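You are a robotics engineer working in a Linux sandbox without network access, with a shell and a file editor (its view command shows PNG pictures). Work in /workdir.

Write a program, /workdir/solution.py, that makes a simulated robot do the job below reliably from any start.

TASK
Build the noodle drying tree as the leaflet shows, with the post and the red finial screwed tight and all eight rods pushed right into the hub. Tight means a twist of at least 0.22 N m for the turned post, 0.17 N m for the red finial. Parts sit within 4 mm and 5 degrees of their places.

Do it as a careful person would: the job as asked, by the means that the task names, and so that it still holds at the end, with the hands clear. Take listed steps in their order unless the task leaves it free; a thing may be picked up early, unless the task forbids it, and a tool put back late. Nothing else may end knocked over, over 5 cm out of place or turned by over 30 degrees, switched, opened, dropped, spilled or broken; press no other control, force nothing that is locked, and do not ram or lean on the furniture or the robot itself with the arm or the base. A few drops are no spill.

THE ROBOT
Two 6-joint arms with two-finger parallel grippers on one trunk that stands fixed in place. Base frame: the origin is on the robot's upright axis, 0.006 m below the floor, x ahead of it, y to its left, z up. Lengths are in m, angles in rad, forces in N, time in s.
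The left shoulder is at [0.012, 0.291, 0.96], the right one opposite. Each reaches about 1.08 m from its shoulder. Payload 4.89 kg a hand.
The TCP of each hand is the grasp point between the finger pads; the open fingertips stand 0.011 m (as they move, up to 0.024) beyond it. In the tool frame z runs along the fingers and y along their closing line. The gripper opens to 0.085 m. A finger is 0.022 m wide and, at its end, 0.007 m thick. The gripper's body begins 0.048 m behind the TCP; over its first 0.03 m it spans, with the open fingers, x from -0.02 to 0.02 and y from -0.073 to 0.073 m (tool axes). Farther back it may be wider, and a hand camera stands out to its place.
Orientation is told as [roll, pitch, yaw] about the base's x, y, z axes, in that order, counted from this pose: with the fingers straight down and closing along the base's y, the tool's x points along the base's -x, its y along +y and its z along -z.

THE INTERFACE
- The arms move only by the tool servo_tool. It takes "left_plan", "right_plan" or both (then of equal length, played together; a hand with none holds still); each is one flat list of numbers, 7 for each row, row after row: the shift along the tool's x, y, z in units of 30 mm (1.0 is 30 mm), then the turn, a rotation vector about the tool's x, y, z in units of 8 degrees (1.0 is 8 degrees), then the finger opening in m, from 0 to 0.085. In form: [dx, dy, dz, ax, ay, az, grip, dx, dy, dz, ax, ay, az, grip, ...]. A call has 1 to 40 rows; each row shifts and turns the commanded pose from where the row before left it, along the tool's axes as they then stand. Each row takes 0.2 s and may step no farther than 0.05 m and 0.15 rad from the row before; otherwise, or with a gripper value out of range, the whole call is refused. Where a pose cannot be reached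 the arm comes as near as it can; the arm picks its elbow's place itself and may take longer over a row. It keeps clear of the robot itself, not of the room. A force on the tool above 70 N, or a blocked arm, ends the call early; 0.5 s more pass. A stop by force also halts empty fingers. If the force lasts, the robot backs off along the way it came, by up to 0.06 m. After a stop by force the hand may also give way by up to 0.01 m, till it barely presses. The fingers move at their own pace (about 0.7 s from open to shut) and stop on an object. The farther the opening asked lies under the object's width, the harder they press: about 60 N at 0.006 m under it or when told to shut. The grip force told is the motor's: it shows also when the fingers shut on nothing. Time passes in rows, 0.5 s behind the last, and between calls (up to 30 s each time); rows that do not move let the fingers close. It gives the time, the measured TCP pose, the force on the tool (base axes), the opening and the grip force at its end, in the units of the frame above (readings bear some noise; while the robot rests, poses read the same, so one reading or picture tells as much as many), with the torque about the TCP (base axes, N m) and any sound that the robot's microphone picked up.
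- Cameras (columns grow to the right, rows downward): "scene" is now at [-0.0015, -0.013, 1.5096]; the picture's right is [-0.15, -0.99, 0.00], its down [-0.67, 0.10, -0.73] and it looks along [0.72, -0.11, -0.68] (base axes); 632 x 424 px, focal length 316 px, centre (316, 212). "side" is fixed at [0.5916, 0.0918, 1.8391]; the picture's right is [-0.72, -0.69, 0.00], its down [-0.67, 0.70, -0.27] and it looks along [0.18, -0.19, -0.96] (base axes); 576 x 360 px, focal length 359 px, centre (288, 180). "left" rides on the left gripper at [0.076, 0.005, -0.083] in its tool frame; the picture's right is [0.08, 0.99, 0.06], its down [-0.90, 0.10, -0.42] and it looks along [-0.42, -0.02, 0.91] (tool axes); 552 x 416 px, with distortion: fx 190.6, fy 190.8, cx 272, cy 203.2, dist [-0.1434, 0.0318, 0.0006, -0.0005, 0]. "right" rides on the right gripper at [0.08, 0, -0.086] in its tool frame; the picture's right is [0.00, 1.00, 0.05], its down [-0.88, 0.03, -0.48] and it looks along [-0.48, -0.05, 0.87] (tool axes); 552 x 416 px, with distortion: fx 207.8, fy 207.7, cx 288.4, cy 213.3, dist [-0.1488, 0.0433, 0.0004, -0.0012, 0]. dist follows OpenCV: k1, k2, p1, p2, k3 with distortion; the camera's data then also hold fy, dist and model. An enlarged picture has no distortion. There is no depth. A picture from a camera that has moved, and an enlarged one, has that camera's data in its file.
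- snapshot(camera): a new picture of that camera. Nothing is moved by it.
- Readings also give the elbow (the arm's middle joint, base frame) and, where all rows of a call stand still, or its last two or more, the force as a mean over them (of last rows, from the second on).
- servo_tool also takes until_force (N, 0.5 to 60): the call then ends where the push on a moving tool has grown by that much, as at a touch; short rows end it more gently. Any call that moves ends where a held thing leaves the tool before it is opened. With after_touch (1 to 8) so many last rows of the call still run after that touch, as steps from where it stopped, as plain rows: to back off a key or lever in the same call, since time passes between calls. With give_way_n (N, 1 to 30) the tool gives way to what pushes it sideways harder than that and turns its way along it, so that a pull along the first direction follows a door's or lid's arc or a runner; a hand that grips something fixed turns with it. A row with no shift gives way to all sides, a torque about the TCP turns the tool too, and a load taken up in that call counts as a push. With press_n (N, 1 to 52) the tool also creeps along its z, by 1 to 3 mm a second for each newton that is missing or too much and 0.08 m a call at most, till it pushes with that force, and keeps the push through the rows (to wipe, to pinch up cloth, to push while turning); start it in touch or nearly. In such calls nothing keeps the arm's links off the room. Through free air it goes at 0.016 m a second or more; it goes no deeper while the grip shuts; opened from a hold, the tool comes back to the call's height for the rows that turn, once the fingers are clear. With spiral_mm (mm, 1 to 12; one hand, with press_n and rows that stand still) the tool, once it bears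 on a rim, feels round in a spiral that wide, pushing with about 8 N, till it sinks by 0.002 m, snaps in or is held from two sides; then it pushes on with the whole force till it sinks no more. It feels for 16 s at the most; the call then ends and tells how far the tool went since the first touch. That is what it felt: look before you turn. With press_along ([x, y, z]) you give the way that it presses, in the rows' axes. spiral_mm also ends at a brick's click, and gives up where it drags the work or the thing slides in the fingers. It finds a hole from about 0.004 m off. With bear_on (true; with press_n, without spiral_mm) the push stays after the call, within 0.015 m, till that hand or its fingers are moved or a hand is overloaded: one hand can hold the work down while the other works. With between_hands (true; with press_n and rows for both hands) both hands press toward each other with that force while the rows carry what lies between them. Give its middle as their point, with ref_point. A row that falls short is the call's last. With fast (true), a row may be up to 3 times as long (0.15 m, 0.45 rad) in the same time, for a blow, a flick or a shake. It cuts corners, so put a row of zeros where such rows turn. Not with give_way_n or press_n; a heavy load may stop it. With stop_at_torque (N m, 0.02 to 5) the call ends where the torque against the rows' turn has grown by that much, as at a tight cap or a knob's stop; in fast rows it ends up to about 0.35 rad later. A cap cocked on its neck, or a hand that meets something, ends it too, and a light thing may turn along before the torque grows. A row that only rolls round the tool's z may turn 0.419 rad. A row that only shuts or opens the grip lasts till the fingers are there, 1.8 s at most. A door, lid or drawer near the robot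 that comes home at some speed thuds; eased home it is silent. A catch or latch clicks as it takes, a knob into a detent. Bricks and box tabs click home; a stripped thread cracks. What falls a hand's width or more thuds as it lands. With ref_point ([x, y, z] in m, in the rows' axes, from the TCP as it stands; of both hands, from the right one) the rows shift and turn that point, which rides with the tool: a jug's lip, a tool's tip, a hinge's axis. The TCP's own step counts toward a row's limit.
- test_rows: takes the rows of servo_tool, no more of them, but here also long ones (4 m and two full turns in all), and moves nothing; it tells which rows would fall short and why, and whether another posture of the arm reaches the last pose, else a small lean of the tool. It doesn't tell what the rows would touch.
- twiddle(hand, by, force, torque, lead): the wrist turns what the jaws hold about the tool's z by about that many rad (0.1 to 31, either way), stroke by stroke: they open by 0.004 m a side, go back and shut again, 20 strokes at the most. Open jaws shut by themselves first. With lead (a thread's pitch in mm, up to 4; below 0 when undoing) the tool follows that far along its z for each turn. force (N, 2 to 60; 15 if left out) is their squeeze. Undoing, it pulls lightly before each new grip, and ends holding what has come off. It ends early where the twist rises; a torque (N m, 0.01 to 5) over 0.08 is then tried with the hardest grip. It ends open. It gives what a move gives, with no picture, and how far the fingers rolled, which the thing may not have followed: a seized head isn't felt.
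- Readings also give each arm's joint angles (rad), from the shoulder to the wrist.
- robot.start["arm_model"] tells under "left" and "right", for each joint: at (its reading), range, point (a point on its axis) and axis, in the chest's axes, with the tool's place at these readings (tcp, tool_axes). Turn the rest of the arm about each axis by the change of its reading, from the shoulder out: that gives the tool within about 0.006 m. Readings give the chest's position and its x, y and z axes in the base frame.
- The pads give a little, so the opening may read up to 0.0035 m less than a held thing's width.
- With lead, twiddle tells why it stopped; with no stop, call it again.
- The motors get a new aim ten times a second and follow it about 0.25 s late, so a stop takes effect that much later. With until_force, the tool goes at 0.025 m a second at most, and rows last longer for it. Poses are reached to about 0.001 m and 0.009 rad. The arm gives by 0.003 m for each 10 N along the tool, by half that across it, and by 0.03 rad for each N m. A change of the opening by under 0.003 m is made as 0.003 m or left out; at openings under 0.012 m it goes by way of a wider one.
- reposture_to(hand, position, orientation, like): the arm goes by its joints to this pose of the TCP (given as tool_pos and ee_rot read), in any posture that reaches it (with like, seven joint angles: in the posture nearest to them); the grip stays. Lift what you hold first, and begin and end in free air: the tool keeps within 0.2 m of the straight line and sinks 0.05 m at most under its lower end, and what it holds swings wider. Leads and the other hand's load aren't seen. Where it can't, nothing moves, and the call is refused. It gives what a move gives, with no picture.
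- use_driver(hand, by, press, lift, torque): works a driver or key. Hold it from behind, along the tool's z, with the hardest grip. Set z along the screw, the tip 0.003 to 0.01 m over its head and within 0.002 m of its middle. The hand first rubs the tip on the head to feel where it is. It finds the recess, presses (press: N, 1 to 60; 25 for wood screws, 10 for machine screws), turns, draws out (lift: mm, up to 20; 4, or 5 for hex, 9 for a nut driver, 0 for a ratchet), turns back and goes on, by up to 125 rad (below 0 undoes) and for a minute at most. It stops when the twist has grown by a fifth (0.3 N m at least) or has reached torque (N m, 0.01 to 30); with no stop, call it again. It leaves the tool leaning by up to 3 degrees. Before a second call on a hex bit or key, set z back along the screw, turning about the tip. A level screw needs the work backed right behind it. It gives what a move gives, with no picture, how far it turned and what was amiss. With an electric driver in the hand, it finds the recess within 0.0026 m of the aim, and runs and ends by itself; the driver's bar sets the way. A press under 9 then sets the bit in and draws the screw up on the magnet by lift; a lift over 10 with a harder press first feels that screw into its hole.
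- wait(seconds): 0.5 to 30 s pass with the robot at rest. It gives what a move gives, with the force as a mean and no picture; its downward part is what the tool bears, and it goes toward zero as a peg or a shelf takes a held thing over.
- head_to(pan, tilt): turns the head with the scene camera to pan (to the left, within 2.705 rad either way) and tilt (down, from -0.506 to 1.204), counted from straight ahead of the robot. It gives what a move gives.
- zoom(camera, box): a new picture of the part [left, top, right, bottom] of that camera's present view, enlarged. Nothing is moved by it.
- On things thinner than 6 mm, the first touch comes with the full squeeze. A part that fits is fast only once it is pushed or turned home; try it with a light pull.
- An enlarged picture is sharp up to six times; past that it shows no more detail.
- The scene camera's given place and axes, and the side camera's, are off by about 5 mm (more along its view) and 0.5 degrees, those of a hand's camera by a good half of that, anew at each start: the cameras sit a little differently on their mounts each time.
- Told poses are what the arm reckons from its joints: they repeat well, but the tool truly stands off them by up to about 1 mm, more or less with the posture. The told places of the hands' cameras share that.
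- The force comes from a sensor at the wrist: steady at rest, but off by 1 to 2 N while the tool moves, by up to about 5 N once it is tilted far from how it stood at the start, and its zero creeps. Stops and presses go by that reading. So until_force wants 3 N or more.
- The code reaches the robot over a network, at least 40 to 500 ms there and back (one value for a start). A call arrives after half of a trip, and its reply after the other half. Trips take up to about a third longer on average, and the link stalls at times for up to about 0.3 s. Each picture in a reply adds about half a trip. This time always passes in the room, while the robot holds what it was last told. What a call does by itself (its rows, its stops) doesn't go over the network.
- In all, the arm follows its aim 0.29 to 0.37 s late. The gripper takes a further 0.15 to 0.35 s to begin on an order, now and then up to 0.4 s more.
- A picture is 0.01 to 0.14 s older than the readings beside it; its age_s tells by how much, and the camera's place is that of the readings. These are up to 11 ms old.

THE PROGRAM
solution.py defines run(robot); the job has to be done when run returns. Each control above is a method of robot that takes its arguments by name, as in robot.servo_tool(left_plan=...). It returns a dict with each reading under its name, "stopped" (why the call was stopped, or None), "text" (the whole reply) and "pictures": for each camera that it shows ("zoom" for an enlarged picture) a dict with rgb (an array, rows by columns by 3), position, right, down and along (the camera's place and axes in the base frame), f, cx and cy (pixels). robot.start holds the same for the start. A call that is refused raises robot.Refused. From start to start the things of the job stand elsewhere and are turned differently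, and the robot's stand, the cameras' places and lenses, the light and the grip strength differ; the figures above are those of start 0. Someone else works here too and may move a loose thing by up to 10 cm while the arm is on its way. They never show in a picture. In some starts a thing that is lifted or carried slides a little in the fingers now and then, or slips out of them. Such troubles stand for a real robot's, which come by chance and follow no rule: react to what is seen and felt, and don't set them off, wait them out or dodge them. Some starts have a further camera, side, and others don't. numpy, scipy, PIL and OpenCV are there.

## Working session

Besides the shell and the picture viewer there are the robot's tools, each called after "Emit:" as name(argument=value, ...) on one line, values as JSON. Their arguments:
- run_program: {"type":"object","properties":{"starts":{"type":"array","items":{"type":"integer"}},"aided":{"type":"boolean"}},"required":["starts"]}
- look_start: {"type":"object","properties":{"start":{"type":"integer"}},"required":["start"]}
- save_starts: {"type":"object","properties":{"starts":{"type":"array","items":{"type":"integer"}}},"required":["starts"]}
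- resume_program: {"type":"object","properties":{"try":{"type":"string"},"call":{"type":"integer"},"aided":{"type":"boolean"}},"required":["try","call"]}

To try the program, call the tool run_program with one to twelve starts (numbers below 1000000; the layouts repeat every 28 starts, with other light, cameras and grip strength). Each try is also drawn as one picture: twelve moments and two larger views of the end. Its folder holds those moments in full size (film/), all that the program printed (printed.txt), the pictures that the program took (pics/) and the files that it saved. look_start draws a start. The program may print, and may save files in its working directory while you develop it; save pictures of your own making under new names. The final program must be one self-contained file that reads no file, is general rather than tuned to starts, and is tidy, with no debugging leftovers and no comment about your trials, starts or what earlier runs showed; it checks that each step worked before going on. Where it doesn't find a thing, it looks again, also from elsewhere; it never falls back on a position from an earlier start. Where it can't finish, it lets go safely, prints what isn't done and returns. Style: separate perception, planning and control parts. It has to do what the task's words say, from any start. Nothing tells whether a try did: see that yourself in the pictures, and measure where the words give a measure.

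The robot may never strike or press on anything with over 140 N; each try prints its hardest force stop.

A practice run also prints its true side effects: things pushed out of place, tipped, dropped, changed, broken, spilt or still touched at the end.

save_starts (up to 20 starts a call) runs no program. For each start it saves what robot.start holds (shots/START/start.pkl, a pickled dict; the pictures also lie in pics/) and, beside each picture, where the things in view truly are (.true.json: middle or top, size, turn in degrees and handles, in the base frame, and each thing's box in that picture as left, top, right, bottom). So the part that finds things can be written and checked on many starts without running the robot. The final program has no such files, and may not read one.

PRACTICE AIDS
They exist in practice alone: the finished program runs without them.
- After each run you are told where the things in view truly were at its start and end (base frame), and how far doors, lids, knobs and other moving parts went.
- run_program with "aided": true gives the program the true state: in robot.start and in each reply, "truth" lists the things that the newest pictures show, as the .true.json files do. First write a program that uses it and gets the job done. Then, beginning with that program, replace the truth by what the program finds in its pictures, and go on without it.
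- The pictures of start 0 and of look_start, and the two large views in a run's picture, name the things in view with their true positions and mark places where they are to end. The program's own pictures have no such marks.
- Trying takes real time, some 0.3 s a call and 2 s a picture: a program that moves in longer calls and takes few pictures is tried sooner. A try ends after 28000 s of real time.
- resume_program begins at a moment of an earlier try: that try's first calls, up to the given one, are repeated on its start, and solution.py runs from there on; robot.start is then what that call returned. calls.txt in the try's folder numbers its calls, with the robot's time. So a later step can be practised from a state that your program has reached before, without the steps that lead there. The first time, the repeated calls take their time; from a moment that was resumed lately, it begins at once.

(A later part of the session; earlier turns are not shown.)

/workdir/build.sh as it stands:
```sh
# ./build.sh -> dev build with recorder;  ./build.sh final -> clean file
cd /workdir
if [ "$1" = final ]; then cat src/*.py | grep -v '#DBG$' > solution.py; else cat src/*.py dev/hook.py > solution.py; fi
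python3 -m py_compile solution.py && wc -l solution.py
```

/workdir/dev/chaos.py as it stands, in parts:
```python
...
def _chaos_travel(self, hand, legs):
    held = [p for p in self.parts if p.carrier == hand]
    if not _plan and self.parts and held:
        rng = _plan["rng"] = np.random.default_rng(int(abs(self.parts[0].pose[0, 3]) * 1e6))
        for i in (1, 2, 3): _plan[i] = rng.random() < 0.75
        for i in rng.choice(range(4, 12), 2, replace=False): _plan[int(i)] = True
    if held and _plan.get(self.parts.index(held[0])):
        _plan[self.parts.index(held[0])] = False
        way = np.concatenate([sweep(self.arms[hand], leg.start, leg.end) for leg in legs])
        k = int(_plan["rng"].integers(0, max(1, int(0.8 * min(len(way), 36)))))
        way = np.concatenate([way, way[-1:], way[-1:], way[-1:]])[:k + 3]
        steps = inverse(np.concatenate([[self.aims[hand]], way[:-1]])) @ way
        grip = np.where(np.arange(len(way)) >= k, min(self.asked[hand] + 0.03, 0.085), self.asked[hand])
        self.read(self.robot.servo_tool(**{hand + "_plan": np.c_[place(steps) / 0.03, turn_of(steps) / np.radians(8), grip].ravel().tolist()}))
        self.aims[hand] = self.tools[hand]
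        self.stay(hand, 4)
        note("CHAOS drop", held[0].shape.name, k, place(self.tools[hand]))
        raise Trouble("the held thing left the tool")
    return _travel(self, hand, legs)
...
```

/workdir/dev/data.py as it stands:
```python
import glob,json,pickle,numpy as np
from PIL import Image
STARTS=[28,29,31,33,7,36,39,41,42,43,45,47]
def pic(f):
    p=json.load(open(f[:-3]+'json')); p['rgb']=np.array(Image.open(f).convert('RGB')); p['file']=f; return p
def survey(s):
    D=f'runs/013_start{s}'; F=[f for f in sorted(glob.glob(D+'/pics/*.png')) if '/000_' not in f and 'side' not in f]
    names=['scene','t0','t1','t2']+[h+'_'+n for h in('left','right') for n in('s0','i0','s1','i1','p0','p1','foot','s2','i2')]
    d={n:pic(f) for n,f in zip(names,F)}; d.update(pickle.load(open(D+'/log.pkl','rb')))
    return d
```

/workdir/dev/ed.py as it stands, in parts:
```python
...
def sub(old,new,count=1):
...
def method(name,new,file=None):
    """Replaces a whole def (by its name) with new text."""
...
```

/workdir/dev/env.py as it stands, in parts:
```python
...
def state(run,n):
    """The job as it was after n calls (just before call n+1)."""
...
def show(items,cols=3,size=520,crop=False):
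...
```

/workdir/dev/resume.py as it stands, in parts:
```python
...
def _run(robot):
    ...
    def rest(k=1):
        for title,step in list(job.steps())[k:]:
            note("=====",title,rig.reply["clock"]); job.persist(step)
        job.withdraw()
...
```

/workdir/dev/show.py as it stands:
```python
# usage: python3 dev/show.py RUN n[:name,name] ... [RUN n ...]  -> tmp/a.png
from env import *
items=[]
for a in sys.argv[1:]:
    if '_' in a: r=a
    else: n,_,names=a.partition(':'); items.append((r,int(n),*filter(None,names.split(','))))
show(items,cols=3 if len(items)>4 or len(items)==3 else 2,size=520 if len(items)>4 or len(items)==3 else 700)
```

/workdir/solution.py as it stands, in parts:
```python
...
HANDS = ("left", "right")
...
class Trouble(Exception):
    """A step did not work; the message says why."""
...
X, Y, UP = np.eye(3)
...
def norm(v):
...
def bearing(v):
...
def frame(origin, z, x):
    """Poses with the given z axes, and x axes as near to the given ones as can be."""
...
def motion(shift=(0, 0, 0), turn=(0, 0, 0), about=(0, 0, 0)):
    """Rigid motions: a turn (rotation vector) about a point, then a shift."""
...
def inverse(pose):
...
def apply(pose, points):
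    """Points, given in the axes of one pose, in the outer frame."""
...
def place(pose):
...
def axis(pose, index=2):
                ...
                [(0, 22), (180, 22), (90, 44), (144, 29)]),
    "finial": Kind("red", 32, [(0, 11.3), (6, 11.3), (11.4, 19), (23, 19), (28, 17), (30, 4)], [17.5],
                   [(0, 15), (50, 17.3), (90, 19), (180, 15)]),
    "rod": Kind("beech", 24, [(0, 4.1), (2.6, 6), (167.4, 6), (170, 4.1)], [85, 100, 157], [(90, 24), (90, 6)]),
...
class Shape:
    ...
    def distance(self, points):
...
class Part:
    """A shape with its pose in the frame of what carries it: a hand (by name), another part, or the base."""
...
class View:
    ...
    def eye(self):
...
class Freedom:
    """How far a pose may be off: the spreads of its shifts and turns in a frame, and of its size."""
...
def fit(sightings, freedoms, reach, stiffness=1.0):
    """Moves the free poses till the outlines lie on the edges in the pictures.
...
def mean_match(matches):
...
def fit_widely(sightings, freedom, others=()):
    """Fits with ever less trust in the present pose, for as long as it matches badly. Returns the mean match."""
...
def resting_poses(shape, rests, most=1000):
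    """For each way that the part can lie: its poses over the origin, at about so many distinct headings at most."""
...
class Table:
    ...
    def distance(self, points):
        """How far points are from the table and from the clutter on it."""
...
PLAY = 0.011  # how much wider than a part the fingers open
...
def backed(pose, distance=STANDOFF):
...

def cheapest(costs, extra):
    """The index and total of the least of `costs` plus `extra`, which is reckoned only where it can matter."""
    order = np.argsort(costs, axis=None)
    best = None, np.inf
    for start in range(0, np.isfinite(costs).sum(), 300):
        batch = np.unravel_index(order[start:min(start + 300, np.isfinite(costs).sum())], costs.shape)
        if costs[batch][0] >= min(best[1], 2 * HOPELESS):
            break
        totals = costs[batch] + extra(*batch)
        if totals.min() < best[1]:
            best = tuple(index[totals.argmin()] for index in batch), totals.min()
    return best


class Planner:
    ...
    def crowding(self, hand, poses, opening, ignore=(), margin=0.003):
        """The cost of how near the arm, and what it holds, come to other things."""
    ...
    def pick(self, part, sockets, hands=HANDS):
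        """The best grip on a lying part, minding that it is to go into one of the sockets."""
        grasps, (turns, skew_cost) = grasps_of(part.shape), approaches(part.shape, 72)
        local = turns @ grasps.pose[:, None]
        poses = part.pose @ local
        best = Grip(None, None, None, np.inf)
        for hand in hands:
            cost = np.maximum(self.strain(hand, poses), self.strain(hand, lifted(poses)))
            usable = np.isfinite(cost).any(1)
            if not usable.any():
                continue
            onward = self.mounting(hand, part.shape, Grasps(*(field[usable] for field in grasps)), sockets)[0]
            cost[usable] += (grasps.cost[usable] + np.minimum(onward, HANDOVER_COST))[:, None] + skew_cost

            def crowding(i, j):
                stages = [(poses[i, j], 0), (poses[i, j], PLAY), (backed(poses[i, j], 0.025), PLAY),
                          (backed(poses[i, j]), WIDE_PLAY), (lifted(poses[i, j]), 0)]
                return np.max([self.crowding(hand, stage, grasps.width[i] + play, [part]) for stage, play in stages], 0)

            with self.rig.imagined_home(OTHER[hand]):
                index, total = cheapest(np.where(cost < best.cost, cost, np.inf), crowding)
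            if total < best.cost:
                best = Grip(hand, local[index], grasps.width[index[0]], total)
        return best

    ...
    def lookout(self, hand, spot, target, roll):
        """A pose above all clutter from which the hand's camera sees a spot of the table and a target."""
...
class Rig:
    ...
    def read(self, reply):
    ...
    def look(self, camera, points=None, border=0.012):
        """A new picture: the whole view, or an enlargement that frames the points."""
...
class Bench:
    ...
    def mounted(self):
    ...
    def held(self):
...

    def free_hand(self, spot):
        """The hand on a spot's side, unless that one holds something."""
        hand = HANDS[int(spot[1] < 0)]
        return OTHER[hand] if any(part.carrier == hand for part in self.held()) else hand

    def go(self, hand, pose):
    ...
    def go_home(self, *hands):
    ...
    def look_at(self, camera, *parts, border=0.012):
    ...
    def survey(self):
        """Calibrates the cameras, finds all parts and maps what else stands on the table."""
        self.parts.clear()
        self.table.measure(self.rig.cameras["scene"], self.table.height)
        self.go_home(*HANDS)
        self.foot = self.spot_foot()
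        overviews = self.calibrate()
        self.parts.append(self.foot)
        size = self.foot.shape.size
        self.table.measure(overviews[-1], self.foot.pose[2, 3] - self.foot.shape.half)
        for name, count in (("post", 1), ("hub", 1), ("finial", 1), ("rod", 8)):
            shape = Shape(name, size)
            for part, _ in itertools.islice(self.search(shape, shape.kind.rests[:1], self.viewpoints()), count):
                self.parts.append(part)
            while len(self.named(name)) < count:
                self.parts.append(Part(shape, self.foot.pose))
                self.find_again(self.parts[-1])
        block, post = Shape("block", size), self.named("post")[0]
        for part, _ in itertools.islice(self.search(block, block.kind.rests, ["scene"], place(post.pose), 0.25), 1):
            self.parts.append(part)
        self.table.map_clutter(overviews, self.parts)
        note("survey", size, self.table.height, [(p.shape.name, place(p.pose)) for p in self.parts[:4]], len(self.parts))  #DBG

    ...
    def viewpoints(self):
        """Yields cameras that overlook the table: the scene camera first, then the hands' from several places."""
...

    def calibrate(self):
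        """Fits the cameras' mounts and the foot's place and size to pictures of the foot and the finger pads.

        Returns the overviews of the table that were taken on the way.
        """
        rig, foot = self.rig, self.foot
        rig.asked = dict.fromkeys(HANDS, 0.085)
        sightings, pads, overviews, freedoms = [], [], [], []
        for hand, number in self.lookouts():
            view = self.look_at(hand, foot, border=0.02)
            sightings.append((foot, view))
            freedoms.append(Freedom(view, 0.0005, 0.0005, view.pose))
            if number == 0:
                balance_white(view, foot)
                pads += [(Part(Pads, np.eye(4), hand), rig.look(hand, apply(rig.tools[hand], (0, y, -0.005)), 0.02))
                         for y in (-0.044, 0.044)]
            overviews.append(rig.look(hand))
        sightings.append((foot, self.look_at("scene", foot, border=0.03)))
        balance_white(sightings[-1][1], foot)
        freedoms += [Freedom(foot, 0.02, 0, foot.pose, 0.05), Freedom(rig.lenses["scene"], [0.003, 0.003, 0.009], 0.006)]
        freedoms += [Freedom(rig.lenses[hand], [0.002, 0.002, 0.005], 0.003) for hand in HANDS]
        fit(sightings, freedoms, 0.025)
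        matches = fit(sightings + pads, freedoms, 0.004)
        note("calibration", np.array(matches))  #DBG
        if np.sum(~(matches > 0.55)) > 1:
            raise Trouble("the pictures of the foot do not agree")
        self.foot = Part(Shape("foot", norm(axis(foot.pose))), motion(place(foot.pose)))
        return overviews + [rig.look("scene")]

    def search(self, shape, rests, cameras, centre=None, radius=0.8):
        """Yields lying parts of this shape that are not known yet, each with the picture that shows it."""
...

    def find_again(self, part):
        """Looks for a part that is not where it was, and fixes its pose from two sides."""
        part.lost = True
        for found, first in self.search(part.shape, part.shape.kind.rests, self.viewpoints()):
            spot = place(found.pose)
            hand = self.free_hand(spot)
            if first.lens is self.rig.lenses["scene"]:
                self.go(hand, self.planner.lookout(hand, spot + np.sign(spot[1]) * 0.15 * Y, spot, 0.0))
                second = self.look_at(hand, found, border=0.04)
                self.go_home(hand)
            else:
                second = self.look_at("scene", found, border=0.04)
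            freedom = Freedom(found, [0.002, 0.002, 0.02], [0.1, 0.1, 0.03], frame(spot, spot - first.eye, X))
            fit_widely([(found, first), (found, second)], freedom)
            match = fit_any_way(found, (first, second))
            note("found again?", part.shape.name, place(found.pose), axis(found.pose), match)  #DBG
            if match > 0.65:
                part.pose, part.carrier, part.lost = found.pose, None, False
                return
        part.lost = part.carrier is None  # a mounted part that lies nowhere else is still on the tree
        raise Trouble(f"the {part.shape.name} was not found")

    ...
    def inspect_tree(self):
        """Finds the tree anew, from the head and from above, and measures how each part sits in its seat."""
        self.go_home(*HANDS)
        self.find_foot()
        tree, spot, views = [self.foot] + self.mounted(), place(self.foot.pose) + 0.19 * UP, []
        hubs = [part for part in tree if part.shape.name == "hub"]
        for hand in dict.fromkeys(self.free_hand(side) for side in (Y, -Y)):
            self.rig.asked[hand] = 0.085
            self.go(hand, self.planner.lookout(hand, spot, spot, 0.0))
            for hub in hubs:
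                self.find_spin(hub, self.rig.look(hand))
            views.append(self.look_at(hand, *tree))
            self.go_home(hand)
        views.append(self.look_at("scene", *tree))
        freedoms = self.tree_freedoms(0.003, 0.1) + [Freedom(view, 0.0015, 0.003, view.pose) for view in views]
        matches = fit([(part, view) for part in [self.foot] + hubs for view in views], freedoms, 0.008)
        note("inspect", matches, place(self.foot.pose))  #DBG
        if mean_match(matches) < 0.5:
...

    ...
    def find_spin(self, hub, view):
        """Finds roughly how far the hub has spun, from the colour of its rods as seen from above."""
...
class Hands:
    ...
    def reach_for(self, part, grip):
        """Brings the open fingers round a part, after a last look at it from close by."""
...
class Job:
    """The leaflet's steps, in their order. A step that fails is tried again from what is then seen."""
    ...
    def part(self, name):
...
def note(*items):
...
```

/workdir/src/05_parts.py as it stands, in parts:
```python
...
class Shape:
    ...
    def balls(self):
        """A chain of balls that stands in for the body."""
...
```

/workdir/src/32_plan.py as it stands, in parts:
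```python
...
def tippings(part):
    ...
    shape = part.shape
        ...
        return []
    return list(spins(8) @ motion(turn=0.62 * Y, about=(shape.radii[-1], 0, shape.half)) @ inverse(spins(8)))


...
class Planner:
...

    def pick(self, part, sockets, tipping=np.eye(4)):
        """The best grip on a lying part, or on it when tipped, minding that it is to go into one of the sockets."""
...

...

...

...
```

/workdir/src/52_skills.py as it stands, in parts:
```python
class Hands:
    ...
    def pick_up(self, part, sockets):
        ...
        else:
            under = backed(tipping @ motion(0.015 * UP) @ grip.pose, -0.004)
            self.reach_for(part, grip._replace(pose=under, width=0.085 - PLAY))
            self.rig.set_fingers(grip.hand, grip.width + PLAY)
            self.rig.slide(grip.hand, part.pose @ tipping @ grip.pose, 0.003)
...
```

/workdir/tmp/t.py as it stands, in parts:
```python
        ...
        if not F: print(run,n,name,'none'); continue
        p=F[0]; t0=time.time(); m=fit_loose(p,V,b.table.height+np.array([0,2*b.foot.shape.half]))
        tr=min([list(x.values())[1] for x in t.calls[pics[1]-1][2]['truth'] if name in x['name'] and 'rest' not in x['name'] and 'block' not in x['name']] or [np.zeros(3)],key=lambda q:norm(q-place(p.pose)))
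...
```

View /workdir/tmp/a.png

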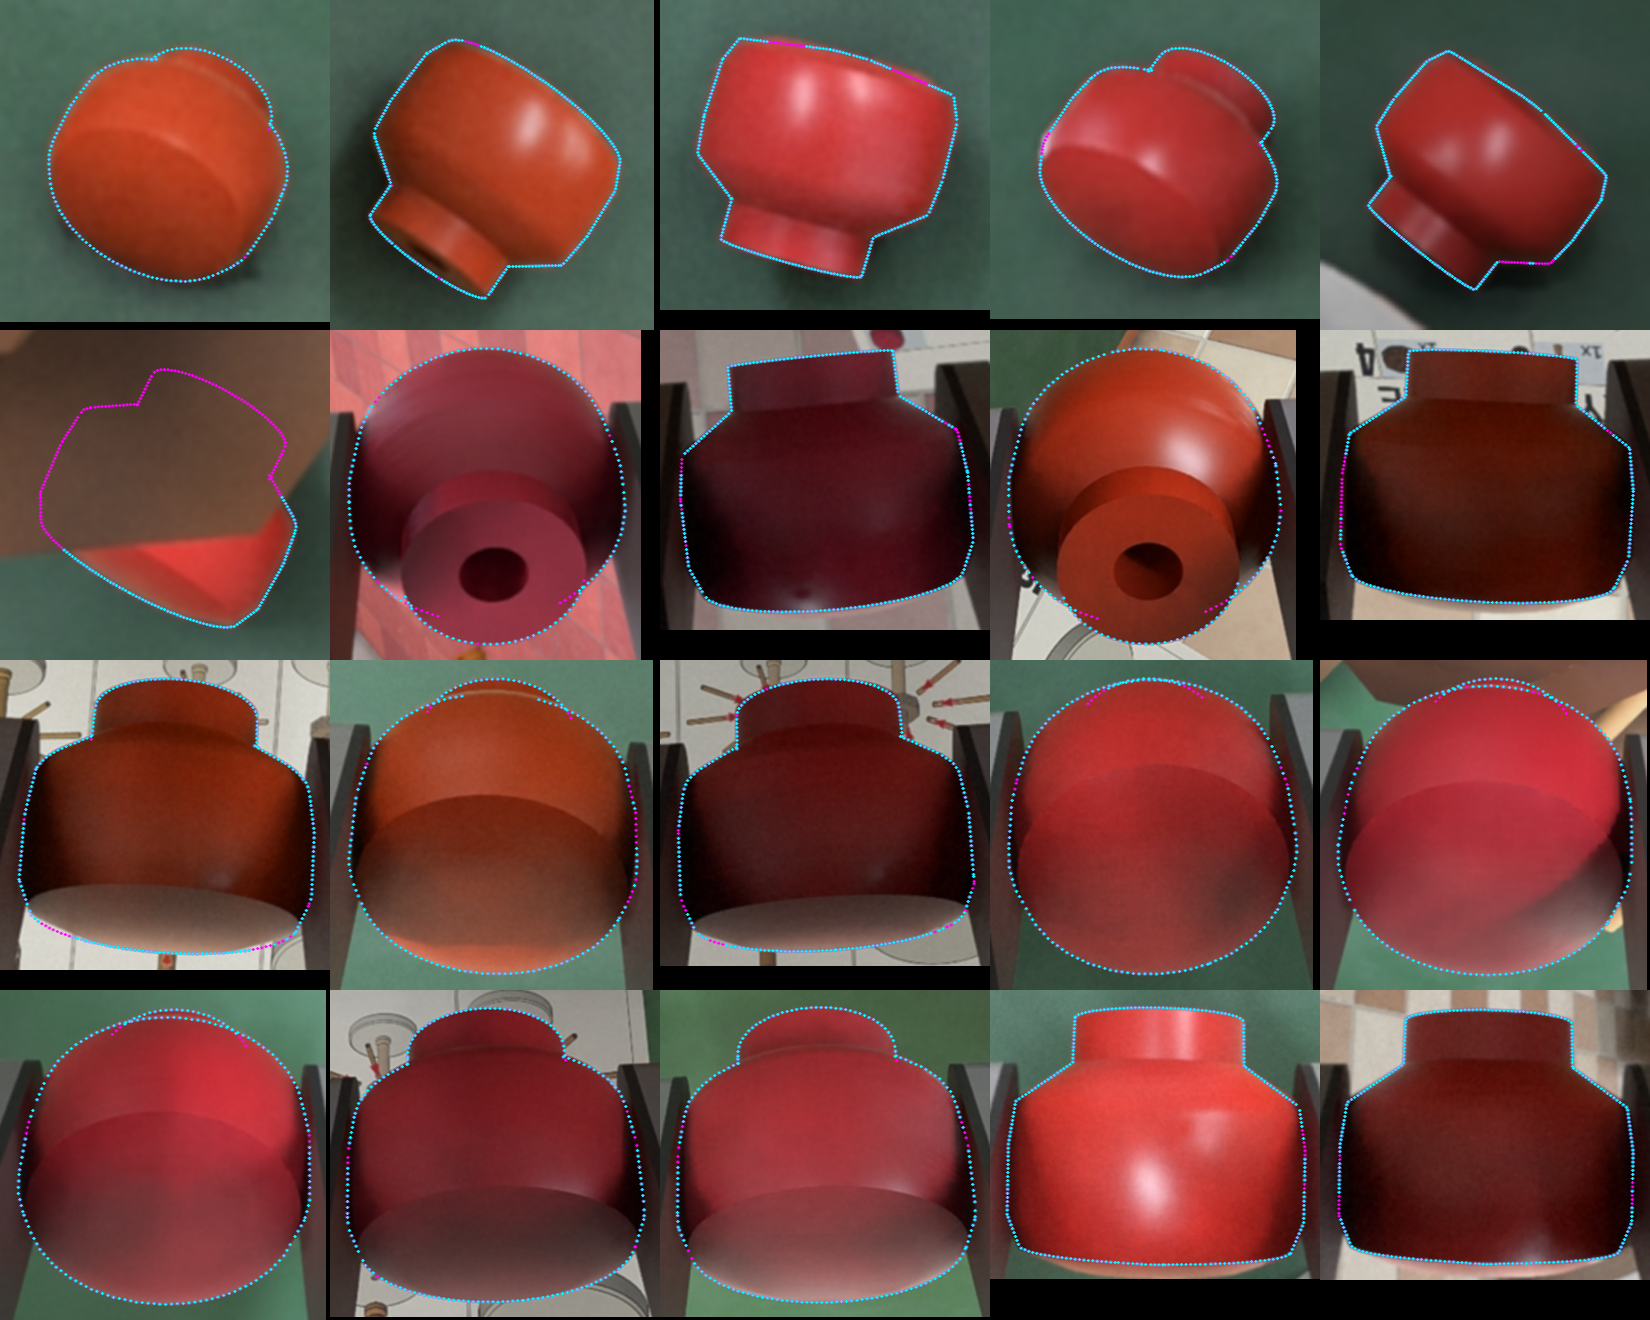

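```bash
cd /workdir && python3 - <<'E'
import sys; sys.path.insert(0,'dev')
from ed import *
sub('''[(0, 11.3), (6, 11.3), (11.4, 19), (23, 19), (28, 17), (30, 4)], [17.5],
                   [(0, 15),''','''[(0, 11.4), (6, 11.4), (11.1, 18.5), (17, 19), (24.6, 18.6), (28.3, 16.9), (30, 3)],
                   [17.5], [(0, 15),''')
method('fit_loose','''
def fit_loose(part, views, foot):
    """Fits a loose part that is roughly known in the first view. Returns its match.

    It most likely lies in one of its rests, on the table or on the foot; else it leans on something.
    """
    shape, spot, table = part.shape, place(part.pose), foot.pose[2, 3] - foot.shape.half
    sight, rests = spot - views[0].eye, np.concatenate(list(resting_poses(shape, shape.kind.rests, 12)))
    fits = []
    for floor, pose in itertools.product((0, 2 * foot.shape.half), rests):
        centre = spot + sight * (table + floor + pose[2, 3] - spot[2]) / sight[2]
        trial = Part(shape, motion(centre - place(pose), bearing(axis(part.pose)) * UP) @ pose)
        if (floor > 0) == (norm((centre - place(foot.pose))[:2]) < foot.shape.radius):
            freedom = Freedom(trial, [0.005, 0.005, 0.0003], [0.005, 0.005, 0.2], motion(centre))
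            fits.append((mean_match(fit([(trial, view) for view in views], [freedom], 0.01)), 0.15, trial.pose))
    leaning = Freedom(part, [0.002, 0.002, 0.02], [0.15, 0.15, 0.03], frame(spot, sight, X))
    match = fit_widely([(part, view) for view in views], leaning)
    surface = apply(inverse(foot.pose) @ part.pose, shape.mesh)
    sunk = np.minimum(foot.shape.distance(surface), surface[..., 2] + foot.shape.half).min() < -0.004
    match, _, part.pose = max(fits + [(match * (not sunk), 0.0, part.pose)], key=lambda item: item[0] + item[1])
    return match
''')
method('find_again','''
    def find_again(self, part):
        """Looks for a part that is not where it was, and fixes its pose from several sides."""
        part.lost = True
        for found, first in self.search(part.shape, part.shape.kind.rests, self.viewpoints()):
            views = [self.look_at(camera, found, border=0.04) for camera in self.around(place(found.pose), 0.25)]
            match = fit_loose(found, first.eye, views, self.foot)
            note("found again?", part.shape.name, place(found.pose), axis(found.pose), match)  #DBG
            if match > 0.62:
                part.pose, part.carrier, part.lost = found.pose, None, False
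                return
        part.lost = part.carrier is None  # a mounted part that lies nowhere else is still on the tree
        raise Trouble(f"the {part.shape.name} was not found")
''')
sub('''def fit_loose(part, views, foot):
    """Fits a loose part that is roughly known in the first view. Returns its match.''','''def fit_loose(part, eye, views, foot):
    """Fits a loose part that has been seen from one eye only. Returns its match.''')
sub("spot - views[0].eye, np","spot - eye, np")
method('free_hand','')
sub('''    def calibrate(self):''','''    def around(self, spot, aside=0.0):
        """Yields cameras that look at a spot: each free hand's, from above and so far aside, then the scene camera."""
        self.go_home(*HANDS)
        for hand, side in zip(HANDS, (Y, -Y)):
            if all(part.carrier != hand for part in self.held()):
                self.rig.asked[hand] = 0.085
                self.go(hand, self.planner.lookout(hand, spot + aside * side, spot, 0.0))
                yield hand
                self.go_home(hand)
        yield "scene"

    def calibrate(self):''')
sub('''        tree, spot, views = [self.foot] + self.mounted(), place(self.foot.pose) + 0.19 * UP, []
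        hubs = [part for part in tree if part.shape.name == "hub"]
        for hand in dict.fromkeys(self.free_hand(side) for side in (Y, -Y)):
            self.rig.asked[hand] = 0.085
            self.go(hand, self.planner.lookout(hand, spot, spot, 0.0))
            for hub in hubs:
                self.find_spin(hub, self.rig.look(hand))
            views.append(self.look_at(hand, *tree))
            self.go_home(hand)
        views.append(self.look_at("scene", *tree))
''','''        tree, views = [self.foot] + self.mounted(), []
        hubs = [part for part in tree if part.shape.name == "hub"]
        for camera in self.around(place(self.foot.pose) + 0.19 * UP):
            for hub in hubs if camera in HANDS else ():
                self.find_spin(hub, self.rig.look(camera))
            views.append(self.look_at(camera, *tree))
''')
E
grep -n "free_hand" src/*; python3 - <<'E'
s=open('/workdir/dev/chaos.py').read()
s=s.replace("""        for i in (1, 2, 3): _plan[i] = rng.random() < 0.75
        for i in rng.choice(range(4, 12), 2, replace=False): _plan[int(i)] = True
""","""        for i in range(1, 12): _plan[i] = 2 if i in (2, 3) else rng.random() < 0.6
""").replace("_plan[self.parts.index(held[0])] = False","_plan[self.parts.index(held[0])] -= 1")
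s+='''_steps = Job.steps
Job.steps = lambda self: list(_steps(self))[:7]
'''
open('/workdir/dev/chaos.py','w').write(s)
E
python3 dev/resume.py 025_start91 175 'rest(2)' >/dev/null; python3 dev/rec.py 025_start91 174 176 | cut -c1-100; sed -i 's/list(job.steps())\[k:\]/list(job.steps())[k:k+1]/' solution.py
```

```text
174 r 9 [  36.2  186.2 -291.9] [-0.212  0.003 -0.827] 0.0592  | t 364.2 [0.7472, 0.1328, 1.1035] [-0
175 r 4 [-0.  0.  0.] [0. 0. 0.] 0.0292  | t 366.1 [0.747, 0.1332, 1.1047] [-0.1, 0.1, -0.1] [-0.01,
176 r 19 [ 454.3 -388.2 -167.2] [0.091 0.257 0.688] 0.0292  | t 370.5 [0.4611, -0.3786, 1.2083] [0.1
```

Emit:
resume_program(try="runs/025_start91", call=175, aided=true)

```text
start 91: the program ran to its end; ended at 442 s after 31 calls; force stops 0; side effects: none; picture: runs/026_start91/film.png
truly, at the start (base frame, m): marble foot middle [0.735, 0.192, 0.747], turned -83.0 degrees; eight-sided hub middle [0.9, -0.022, 0.754], turned 36.0 degrees; drying rod middle [0.731, 0.472, 0.756], turned 54.0 degrees; drying rod middle [0.707, 0.439, 0.756], turned 54.0 degrees; drying rod middle [0.68, 0.401, 0.756], turned 54.0 degrees; drying rod middle [0.656, 0.368, 0.756], turned 54.0 degrees; drying rod middle [0.731, -0.122, 0.756], turned -86.0 degrees; drying rod middle [0.733, -0.166, 0.756], turned 94.0 degrees; drying rod middle [0.736, -0.209, 0.756], turned 94.0 degrees; drying rod middle [0.739, -0.253, 0.756], turned -86.0 degrees; turned post middle [0.911, 0.479, 0.751], turned 110.0 degrees; red finial middle [0.745, 0.062, 0.747], turned 67.0 degrees; rod rest middle [0.734, -0.186, 0.745], turned -86.0 degrees; rod rest middle [0.694, 0.42, 0.745], turned -126.0 degrees; chick peas tin middle [0.545, 0.606, 0.786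], turned 25.0 degrees; post block middle [0.864, 0.394, 0.744], turned -22.0 degrees
truly, at the end (base frame, m): marble foot middle [0.735, 0.192, 0.747], turned -83.0 degrees; eight-sided hub middle [0.735, 0.192, 0.937], turned -30.0 degrees; drying rod middle [0.731, 0.472, 0.756], turned 54.0 degrees; drying rod middle [0.707, 0.439, 0.756], turned 54.0 degrees; drying rod middle [0.68, 0.401, 0.756], turned 54.0 degrees; drying rod middle [0.656, 0.368, 0.756], turned 54.0 degrees; drying rod middle [0.731, -0.122, 0.756], turned -86.0 degrees; drying rod middle [0.733, -0.166, 0.756], turned 94.0 degrees; drying rod middle [0.736, -0.209, 0.756], turned 94.0 degrees; drying rod middle [0.739, -0.253, 0.756], turned -86.0 degrees; turned post middle [0.735, 0.192, 0.86], turned 68.0 degrees; red finial middle [0.74, 0.044, 0.747], turned 54.0 degrees
calls 31 cpu 6 MB 248
```

```bash
cd /workdir && dev/lg 026_start91 0 110 190
```

```text
[0] ===== putting the hub on the post 366.1
[10] found again? hub [0.841 0.011 0.76 ] [-0.304  0.501 -0.81 ] 0.917
[10] take hub right cost 17.42 at [-0.036 -0.016 -0.009] [ 0.866 -0.5    0.   ] tool [ 0.79  -0.342 -0.508]
[12] lying hub 0.9198 [ 1.5 -1.7  0. ]
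[14] reach right [ 1.6 -1.7  0. ] [-0.276 -0.208 -0.034] None
[15] closed 0.0002957 50 [-0.6  0.6  0.3]
[17] held hub 0.9563 [ 0.489  0.171 -0.866] [0.002 0.001 0.004]
[17] mounting cost 9.793 [ 0.966 -0.26   0.002]
[19] tree [1.    0.977] [ 0.2 -1.3  0.2]
[20] held hub 0.9617 [-0.04  -0.066 -0.014] [ 0.001 -0.006  0.   ]
[23] joint [1.  0.8 1.  nan] [-0.484  0.012 -0.021] [ 0.54  -0.593 -0.053] [0.006 0.005 0.007]
[26] push [-0.218  0.005 -0.181] [-0.9  0.   0.4] True
[27] push [-0.318  0.205 -0.181] [-0.4 -0.3  0.5] True
```

```bash
cd /workdir && python3 dev/resume.py 025_start91 175 'job.take_stock(0)
hub=job.part("hub"); pts=apply(hub.pose,hub.shape.mesh[1]); top=pts[np.argsort(-pts[:,2])[:2]].mean(0); top=top+.15*(pts.mean(0)-top)
rig.asked["right"]=0.0
T=frame(top+.04*UP,-UP,-X); bench.go("right",T); rig.slide("right",motion(-.03*UP)@T,.003); rig.slide("right",motion(.03*UP)@T); hub.lost=True
rest(2)' >/dev/null; sed -i 's/list(job.steps())\[k:\]/list(job.steps())[k:k+1]/' solution.py
```

```text
(no output)
```

Emit:
resume_program(try="runs/025_start91", call=175, aided=true)

```text
start 91: the program ran to its end; ended at 621 s after 119 calls; force stops 0; side effects: none; picture: runs/027_start91/film.png
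truly, at the start (base frame, m): marble foot middle [0.735, 0.192, 0.747], turned -83.0 degrees; eight-sided hub middle [0.9, -0.022, 0.754], turned 36.0 degrees; drying rod middle [0.731, 0.472, 0.756], turned 54.0 degrees; drying rod middle [0.707, 0.439, 0.756], turned 54.0 degrees; drying rod middle [0.68, 0.401, 0.756], turned 54.0 degrees; drying rod middle [0.656, 0.368, 0.756], turned 54.0 degrees; drying rod middle [0.731, -0.122, 0.756], turned -86.0 degrees; drying rod middle [0.733, -0.166, 0.756], turned 94.0 degrees; drying rod middle [0.736, -0.209, 0.756], turned 94.0 degrees; drying rod middle [0.739, -0.253, 0.756], turned -86.0 degrees; turned post middle [0.911, 0.479, 0.751], turned 110.0 degrees; red finial middle [0.745, 0.062, 0.747], turned 67.0 degrees; rod rest middle [0.734, -0.186, 0.745], turned -86.0 degrees; rod rest middle [0.694, 0.42, 0.745], turned -126.0 degrees; chick peas tin middle [0.545, 0.606, 0.786], turned 25.0 degrees; post block middle [0.864, 0.394, 0.744], turned -22.0 degrees
truly, at the end (base frame, m): marble foot middle [0.735, 0.192, 0.747], turned -83.0 degrees; eight-sided hub middle [0.835, 0.019, 0.754], turned -14.0 degrees; drying rod middle [0.731, 0.472, 0.756], turned 54.0 degrees; drying rod middle [0.707, 0.439, 0.756], turned 54.0 degrees; drying rod middle [0.68, 0.401, 0.756], turned 54.0 degrees; drying rod middle [0.656, 0.368, 0.756], turned 54.0 degrees; drying rod middle [0.731, -0.122, 0.756], turned -86.0 degrees; drying rod middle [0.733, -0.166, 0.756], turned 94.0 degrees; drying rod middle [0.736, -0.209, 0.756], turned 94.0 degrees; drying rod middle [0.739, -0.253, 0.756], turned -86.0 degrees; turned post middle [0.735, 0.192, 0.86], turned 68.0 degrees; red finial middle [0.74, 0.044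, 0.747], turned 54.0 degrees; rod rest middle [0.734, -0.186, 0.745], turned -86.0 degrees; oak follower middle [1.014, -0.325, 0.791], turned -178.0 degrees; leaflet middle [1.11, 0.295, 0.866], turned -76.0 degrees; post block middle [0.864, 0.396, 0.744], turned -22.0 degrees
calls 119 cpu 58 MB 252
```

```bash
cd /workdir && dev/lg 027_start91 0 110 190
```

```text
[10] found again? hub [0.842 0.011 0.76 ] [-0.307  0.499 -0.81 ] 0.8317
[13] ===== putting the hub on the post 397.3
[23] found again? hub [0.836 0.02  0.753] [-0.005 -0.001 -1.   ] 0.8442
[23] take hub right cost 17.57 at [ 0.004 -0.048 -0.009] [-0.259  0.966  0.   ] tool [-0.281  0.96   0.   ]
[25] lying hub 0.8691 [0.037 0.439 0.01 ]
[27] reach right [-0.049  0.396  0.005] [ -0.2   1.3 -27.3] stopped in row 3 (right hand): the force on the tool changed by as much as was asked; the commanded pose now lies on the row's lin
[28] TROUBLE the fingers met something beside the hub
[28] take hub right cost 17.57 at [ 0.004 -0.048 -0.009] [-0.259  0.966  0.   ] tool [-0.277  0.961  0.001]
[30] lying hub 0.8743 [-0.157  0.447  0.012]
[32] reach right [-0.281  0.386  0.007] [  0.6   0.4 -28.9] stopped in row 3 (right hand): the force on the tool changed by as much as was asked; the commanded pose now lies on the row's lin
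[33] TROUBLE the fingers met something beside the hub
[42] inspect [1.    0.957 1.   ] [0.735 0.193 0.747]
[42] offsets -0.0/-0.0
[42] take hub right cost 17.58 at [ 0.004 -0.048 -0.009] [-0.259  0.966  0.   ] tool [-0.273  0.962  0.001]
[44] lying hub 0.8639 [ 0.272 -0.216 -0.009]
[46] reach right [ 0.267 -0.219 -0.013] [  0.    1.2 -27.3] stopped in row 3 (right hand): the force on the tool changed by as much as was asked; the commanded pose now lies on the row's lin
[47] TROUBLE the fingers met something beside the hub
[47] take hub right cost 17.58 at [ 0.004 -0.048 -0.009] [-0.259  0.966  0.   ] tool [-0.273  0.962  0.001]
[49] lying hub 0.8743 [-0.007  0.9    0.056]
[51] reach right [-0.064  0.872  0.052] [ -0.5   0.6 -27.9] stopped in row 3 (right hand): the force on the tool changed by as much as was asked; the commanded pose now lies on the row's lin
[52] TROUBLE the fingers met something beside the hub
[52] take hub right cost 17.58 at [ 0.004 -0.048 -0.009] [-0.259  0.966  0.   ] tool [-0.271  0.963  0.001]
[54] lying hub 0.8474 [-0.184 -0.643 -0.039]
[56] reach right [-0.215 -0.659 -0.044] [ -0.2   0.5 -28.4] stopped in row 3 (right hand): the force on the tool changed by as much as was asked; the commanded pose now lies on the row's lin
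[57] TROUBLE the fingers met something beside the hub
[66] inspect [1.    0.961 1.   ] [0.736 0.193 0.747]
[66] offsets -0.0/-0.0
[66] take hub right cost 17.59 at [ 0.004 -0.048 -0.009] [-0.259  0.966  0.   ] tool [-0.27   0.963  0.001]
[68] lying hub 0.8639 [0.038 0.038 0.007]
[70] reach right [0.041 0.038 0.001] [ -0.9   1.6 -26.4] stopped in row 4 (right hand): the force on the tool changed by as much as was asked; the commanded pose now lies on the row's line, 
[71] TROUBLE the fingers met something beside the hub
[71] take hub right cost 17.59 at [ 0.004 -0.048 -0.009] [-0.259  0.966  0.   ] tool [-0.27   0.963  0.001]
[73] lying hub 0.8691 [-0.062 -0.484 -0.046]
[75] reach right [-0.027 -0.469 -0.052] [ -0.4   1.2 -27.2] stopped in row 3 (right hand): the force on the tool changed by as much as was asked; the commanded pose now lies on the row's lin
[76] TROUBLE the fingers met something beside the hub
[76] take hub right cost 17.59 at [ 0.004 -0.048 -0.009] [-0.259  0.966  0.   ] tool [-0.271  0.963  0.002]
[78] lying hub 0.8796 [0.119 0.552 0.025]
[80] reach right [0.065 0.526 0.023] [ -0.7   1.3 -27. ] stopped in row 3 (right hand): the force on the tool changed by as much as was asked; the commanded pose now lies on the row's line, 
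[81] TROUBLE the fingers met something beside the hub
[90] inspect [1.    0.957 1.   ] [0.736 0.193 0.747]
[90] offsets -0.0/-0.1
[90] take hub right cost 17.59 at [ 0.004 -0.048 -0.009] [-0.259  0.966  0.   ] tool [-0.269  0.963  0.002]
[92] lying hub 0.8796 [0.328 0.358 0.025]
[94] reach right [0.309 0.348 0.022] [  0.1   1.5 -26.8] stopped in row 4 (right hand): the force on the tool changed by as much as was asked; the commanded pose now lies on the row's line, 
[95] TROUBLE the fingers met something beside the hub
[95] take hub right cost 17.59 at [ 0.004 -0.048 -0.009] [-0.259  0.966  0.   ] tool [-0.269  0.963  0.002]
[97] lying hub 0.8534 [-0.147  0.096  0.021]
[99] reach right [-0.132  0.102  0.015] [ -0.1   1.4 -27.1] stopped in row 4 (right hand): the force on the tool changed by as much as was asked; the commanded pose now lies on the row's lin
[100] TROUBLE the fingers met something beside the hub
[100] take hub right cost 17.59 at [ 0.004 -0.048 -0.009] [-0.259  0.966  0.   ] tool [-0.269  0.963  0.002]
[102] lying hub 0.8482 [-0.284 -0.094 -0.001]
[104] reach right [-0.391 -0.146 -0.005] [  0.    1.2 -27.8] stopped in row 3 (right hand): the force on the tool changed by as much as was asked; the commanded pose now lies on the row's li
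[105] TROUBLE the fingers met something beside the hub
```

```bash
cd /workdir && python3 dev/rec.py 027_start91 24 28 | cut -c1-190; python3 dev/near.py 027_start91 27; python3 dev/show.py 027_start91 25; python3 - <<'E'
import sys; sys.path.insert(0,'/workdir/dev')
from env import *
j=state('027_start91',27); print(j.rig.tools['right'],j.bench.table.height); B=j.rig.balls('right'); print(np.c_[np.arange(len(B)),B,B[:,2]-B[:,3]][np.argsort(B[:,2]-B[:,3])[:8]])
E
```

```text
24 r 18 [-435.1   -8.4  478.1] [-0.979 -0.003 -0.385] 0.085  | t 427.7 [0.8578, -0.0466, 0.7866] [-0.6, -2.1, -0.6] [0.21, 0.0, -0.15] 0.0853 0.1 
25 snapshot {'camera': 'right'}
26 r 4 [-0.   0.1 20. ] [-0.001 -0.003  0.002] 0.085  | t 429.4 [0.8547, -0.0315, 0.7763] [0.1, -4.0, 2.5] [0.06, -0.04, -0.14] 0.0855 1.3 
27 r 8 [ 0.1 -0.1 30.2] [-0.001 -0.002 -0.   ] 0.085 {'until_force': 7} | t 430.6 [0.8536, -0.0284, 0.7751] [-0.6, -0.4, 2.5] [0.11, 0.0, -0.1] 0.0855 0.1 stopped in row 3 (right h
28 r 1 [ 0.1 -0.1 -7.6] [-0.001 -0.002 -0.   ] 0.085  | t 431.5 [0.8556, -0.036, 0.7788] [-0.3, -1.2, 1.6] [0.14, 0.04, -0.1] 0.0853 0.0 
27 | right | F | [-0.6 -0.4  2.5] | M | [0.11, 0.0, -0.1] | table -3 ball15[  7. -46.   6.] | hub2 29 ball15[  7. -46.   6.]
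[[-0.9355 -0.2979 -0.1902  0.8536]
 [-0.3225  0.4996  0.804  -0.0284]
 [-0.1445  0.8134 -0.5634  0.7751]
 [ 0.      0.      0.      1.    ]] 0.7322020294156335
[[15.      0.8601 -0.0486  0.7328  0.004   0.7288]
 [14.      0.8662 -0.0465  0.7337  0.004   0.7297]
 [19.      0.8625 -0.0554  0.736   0.0055  0.7305]
 [13.      0.8723 -0.0444  0.7347  0.004   0.7307]
 [16.      0.8738 -0.0516  0.7378  0.0055  0.7323]
 [24.      0.8803 -0.0942  0.7493  0.014   0.7353]
 [20.      0.8643 -0.0627  0.7411  0.0055  0.7356]
 [17.      0.8755 -0.0588  0.7428  0.0055  0.7373]]
```

View /workdir/tmp/a.png

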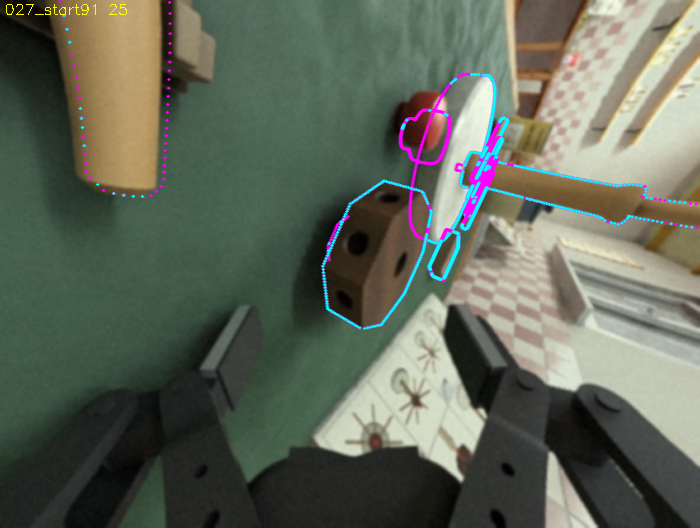

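```bash
cd /workdir && sed -i 's/motion(turn=0.62 \* Y/motion(turn=-0.62 * Y/' src/32_plan.py && python3 dev/resume.py 027_start91 13 'job.part("hub").lost=True
rest(2)' >/dev/null; sed -i 's/list(job.steps())\[k:\]/list(job.steps())[k:k+1]/' solution.py; grep -n "" runs/027_start91/calls.txt | sed -n '1,3p;174,190p' | cut -c1-100
```

```text
1:1 1.9 s servo_tool
2:2 5.0 s servo_tool
3:3 8.1 s servo_tool
174:174 364.2 s servo_tool
175:175 366.1 s servo_tool
176:176 371.2 s servo_tool
177:177 371.3 s snapshot
178:178 372.2 s zoom
179:179 375.4 s servo_tool
180:180 375.5 s zoom
181:181 378.4 s servo_tool
182:182 381.7 s servo_tool
183:183 381.8 s zoom
184:184 385.2 s servo_tool
185:185 385.3 s zoom
186:186 392.9 s servo_tool
187:187 395.6 s servo_tool
188:188 397.3 s servo_tool
189:189 402.2 s servo_tool
190:190 402.3 s snapshot
```

Emit:
resume_program(try="runs/027_start91", call=188, aided=true)

```text
start 91: the program ran to its end; ended at 623 s after 85 calls; force stops 0; side effects: none; picture: runs/028_start91/film.png
truly, at the start (base frame, m): marble foot middle [0.735, 0.192, 0.747], turned -83.0 degrees; eight-sided hub middle [0.9, -0.022, 0.754], turned 36.0 degrees; drying rod middle [0.731, 0.472, 0.756], turned 54.0 degrees; drying rod middle [0.707, 0.439, 0.756], turned 54.0 degrees; drying rod middle [0.68, 0.401, 0.756], turned 54.0 degrees; drying rod middle [0.656, 0.368, 0.756], turned 54.0 degrees; drying rod middle [0.731, -0.122, 0.756], turned -86.0 degrees; drying rod middle [0.733, -0.166, 0.756], turned 94.0 degrees; drying rod middle [0.736, -0.209, 0.756], turned 94.0 degrees; drying rod middle [0.739, -0.253, 0.756], turned -86.0 degrees; turned post middle [0.911, 0.479, 0.751], turned 110.0 degrees; red finial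 middle [0.745, 0.062, 0.747], turned 67.0 degrees; rod rest middle [0.734, -0.186, 0.745], turned -86.0 degrees; rod rest middle [0.694, 0.42, 0.745], turned -126.0 degrees; chick peas tin middle [0.545, 0.606, 0.786], turned 25.0 degrees; post block middle [0.864, 0.394, 0.744], turned -22.0 degrees
truly, at the end (base frame, m): marble foot middle [0.735, 0.192, 0.747], turned -83.0 degrees; eight-sided hub middle [0.842, 0.024, 0.754], turned -9.0 degrees; drying rod middle [0.731, 0.472, 0.756], turned 54.0 degrees; drying rod middle [0.707, 0.439, 0.756], turned 54.0 degrees; drying rod middle [0.68, 0.401, 0.756], turned 54.0 degrees; drying rod middle [0.656, 0.368, 0.756], turned 54.0 degrees; drying rod middle [0.731, -0.122, 0.756], turned -86.0 degrees; drying rod middle [0.733, -0.166, 0.756], turned 94.0 degrees; drying rod middle [0.736, -0.209, 0.756], turned 94.0 degrees; drying rod middle [0.739, -0.253, 0.756], turned -86.0 degrees; turned post middle [0.735, 0.192, 0.86], turned 68.0 degrees; red finial middle [0.732, 0.037, 0.747], turned 56.0 degrees; rod rest middle [0.734, -0.186, 0.745], turned -86.0 degrees; oak follower middle [1.014, -0.325, 0.791], turned -178.0 degrees
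calls 85 cpu 53 MB 249
```

```bash
cd /workdir && dev/lg 028_start91 0 50 190 | head -30
```

```text
[0] ===== putting the hub on the post 397.3
[10] found again? hub [0.836 0.02  0.753] [-0.    -0.002 -1.   ] 0.802
[10] take hub right cost 15.93 at [-0.017 -0.03  -0.009] [-0.707  0.707  0.   ] tool [ 0.238  0.971 -0.002]
[12] lying hub 0.9693 [ 0.043 -0.647  0.053]
[14] reach right [ 0.045 -0.442  0.048] [  0.1   1.7 -27.1] stopped in row 3 (right hand): the force on the tool changed by as much as was asked; the commanded pose now lies on the row's lin
[15] TROUBLE the fingers met something beside the hub
[15] take hub right cost 15.93 at [-0.017 -0.03  -0.009] [-0.707  0.707  0.   ] tool [ 0.232  0.973 -0.001]
[17] lying hub 0.9752 [-0.339  0.163  0.066]
[19] reach right [-0.338  0.03   0.06 ] [ -0.    1.6 -26.6] stopped in row 3 (right hand): the force on the tool changed by as much as was asked; the commanded pose now lies on the row's lin
[20] TROUBLE the fingers met something beside the hub
[29] inspect [1.    0.965 1.   ] [0.736 0.193 0.747]
[29] offsets -0.0/-0.0
[29] take hub right cost 15.93 at [-0.017 -0.03  -0.009] [-0.707  0.707  0.   ] tool [ 0.236  0.972 -0.001]
[31] lying hub 1 [-0.087 -0.25  -0.016]
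[33] reach right [-0.086 -0.181 -0.024] [ -0.4   1.4 -24.7] stopped in row 4 (right hand): the force on the tool changed by as much as was asked; the commanded pose now lies on the row's lin
[34] TROUBLE the fingers met something beside the hub
[34] take hub right cost 15.93 at [-0.017 -0.03  -0.009] [-0.707  0.707  0.   ] tool [ 0.234  0.972 -0.001]
[36] lying hub 1 [0.14  0.068 0.049]
[38] reach right [0.14  0.175 0.046] [  0.4   1.6 -23.8] stopped in row 4 (right hand): the force on the tool changed by as much as was asked; the commanded pose now lies on the row's line, 
[39] TROUBLE the fingers met something beside the hub
[39] take hub right cost 15.93 at [-0.017 -0.03  -0.009] [-0.707  0.707  0.   ] tool [ 0.231  0.973 -0.001]
[41] lying hub 0.9938 [0.132 0.536 0.061]
[43] reach right [0.133 0.353 0.055] [  0.2   1.3 -23.9] stopped in row 4 (right hand): the force on the tool changed by as much as was asked; the commanded pose now lies on the row's line, 
[44] TROUBLE the fingers met something beside the hub
```

```bash
cd /workdir && python3 dev/rec.py 028_start91 13 14 | cut -c1-190; python3 dev/near.py 028_start91 14; python3 - <<'E'
import sys; sys.path.insert(0,'/workdir/dev')
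from env import *
j=state('028_start91',14); print(j.rig.tools['right'],j.bench.table.height); B=j.rig.balls('right'); print(np.c_[np.arange(len(B)),B,B[:,2]-B[:,3]][np.argsort(B[:,2]-B[:,3])[:3]])
show([('028_start91',12),('028_start91',41)])
E
```

```text
13 r 4 [-0.5 -0.6 19.3] [ 0.001  0.007 -0.003] 0.085  | t 430.5 [0.8651, -0.0049, 0.7773] [-1.3, -3.1, 2.7] [-0.04, -0.02, -0.08] 0.0855 0.6 
14 r 8 [ 0.1 -0.3 30.5] [-0.001  0.     0.001] 0.085 {'until_force': 7} | t 431.8 [0.8655, -0.0009, 0.7754] [-0.4, -0.1, 1.2] [0.14, -0.01, -0.04] 0.0855 0.1 stopped in row 3 (right h
14 | right | F | [-0.4 -0.1  1.2] | M | [0.14, -0.01, -0.04] | table -2 ball13[ -6. -46.   6.] | hub2 8 ball20[  6. -48. -10.] | rod11 22 ball25[ -0. -59. -68.]
[[-0.9727  0.136   0.1878  0.8655]
 [ 0.2319  0.5706  0.7878 -0.0009]
 [ 0.      0.8099 -0.5866  0.7754]
 [ 0.      0.      0.      1.    ]] 0.7322020294156335
[[15.      0.8541 -0.0209  0.734   0.004   0.73  ]
 [13.      0.8667 -0.0239  0.734   0.004   0.73  ]
 [14.      0.8604 -0.0224  0.734   0.004   0.73  ]]
```

View /workdir/tmp/a.png

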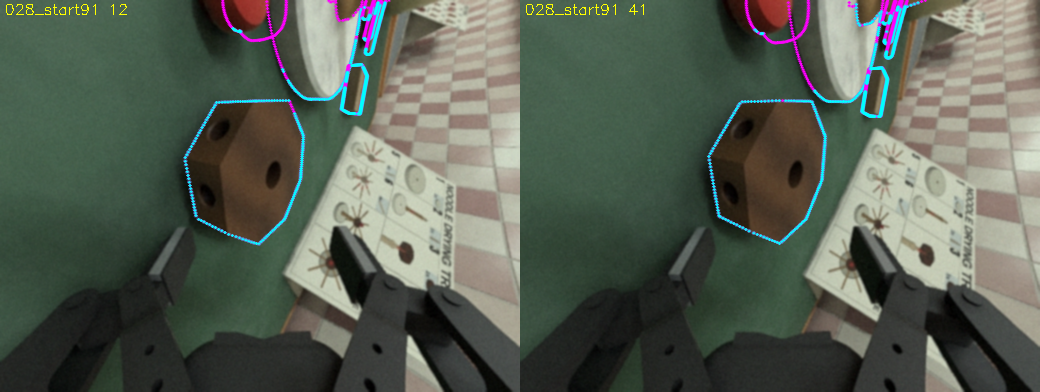

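```bash
cd /workdir && python3 - <<'E'
import sys; sys.path.insert(0,'dev')
from ed import *
sub('''    def pick(self, part, sockets, tipping=np.eye(4)):''','''    def pick(self, part, sockets, tipping=None):''')
sub('''        local = turns @ grasps.pose[:, None]
        poses = part.pose @ tipping @ local
''','''        lying, local = part.pose if tipping is None else part.pose @ tipping, turns @ grasps.pose[:, None]
        poses = lying @ local
''')
sub('''                return np.max([self.crowding(hand, stage, grasps.width[i] + play, [part]) for stage, play in stages], 0)''','''                if tipping is not None:
                    stages.append((lying @ scooping(local[i, j]), 0.085 - grasps.width[i]))
                return np.max([self.crowding(hand, stage, grasps.width[i] + play, [part]) for stage, play in stages], 0)''')
sub('''def cheapest(''','''def scooping(grasp):
    """Where the fully open hand has one finger under a hub's edge, so that closing tips the hub into this grasp."""
    return backed(motion(0.014 * UP) @ grasp, -0.003)


def cheapest(''')
sub('''            under = backed(tipping @ motion(0.015 * UP) @ grip.pose, -0.004)
            self.reach_for(part, grip._replace(pose=under, width=0.085 - PLAY))
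''','''            self.reach_for(part, grip._replace(pose=tipping @ scooping(grip.pose), width=0.085 - PLAY))
''')
E
python3 dev/resume.py 027_start91 13 'job.part("hub").lost=True
rest(2)' >/dev/null; sed -i 's/list(job.steps())\[k:\]/list(job.steps())[k:k+1]/' solution.py
```

```text
(no output)
```

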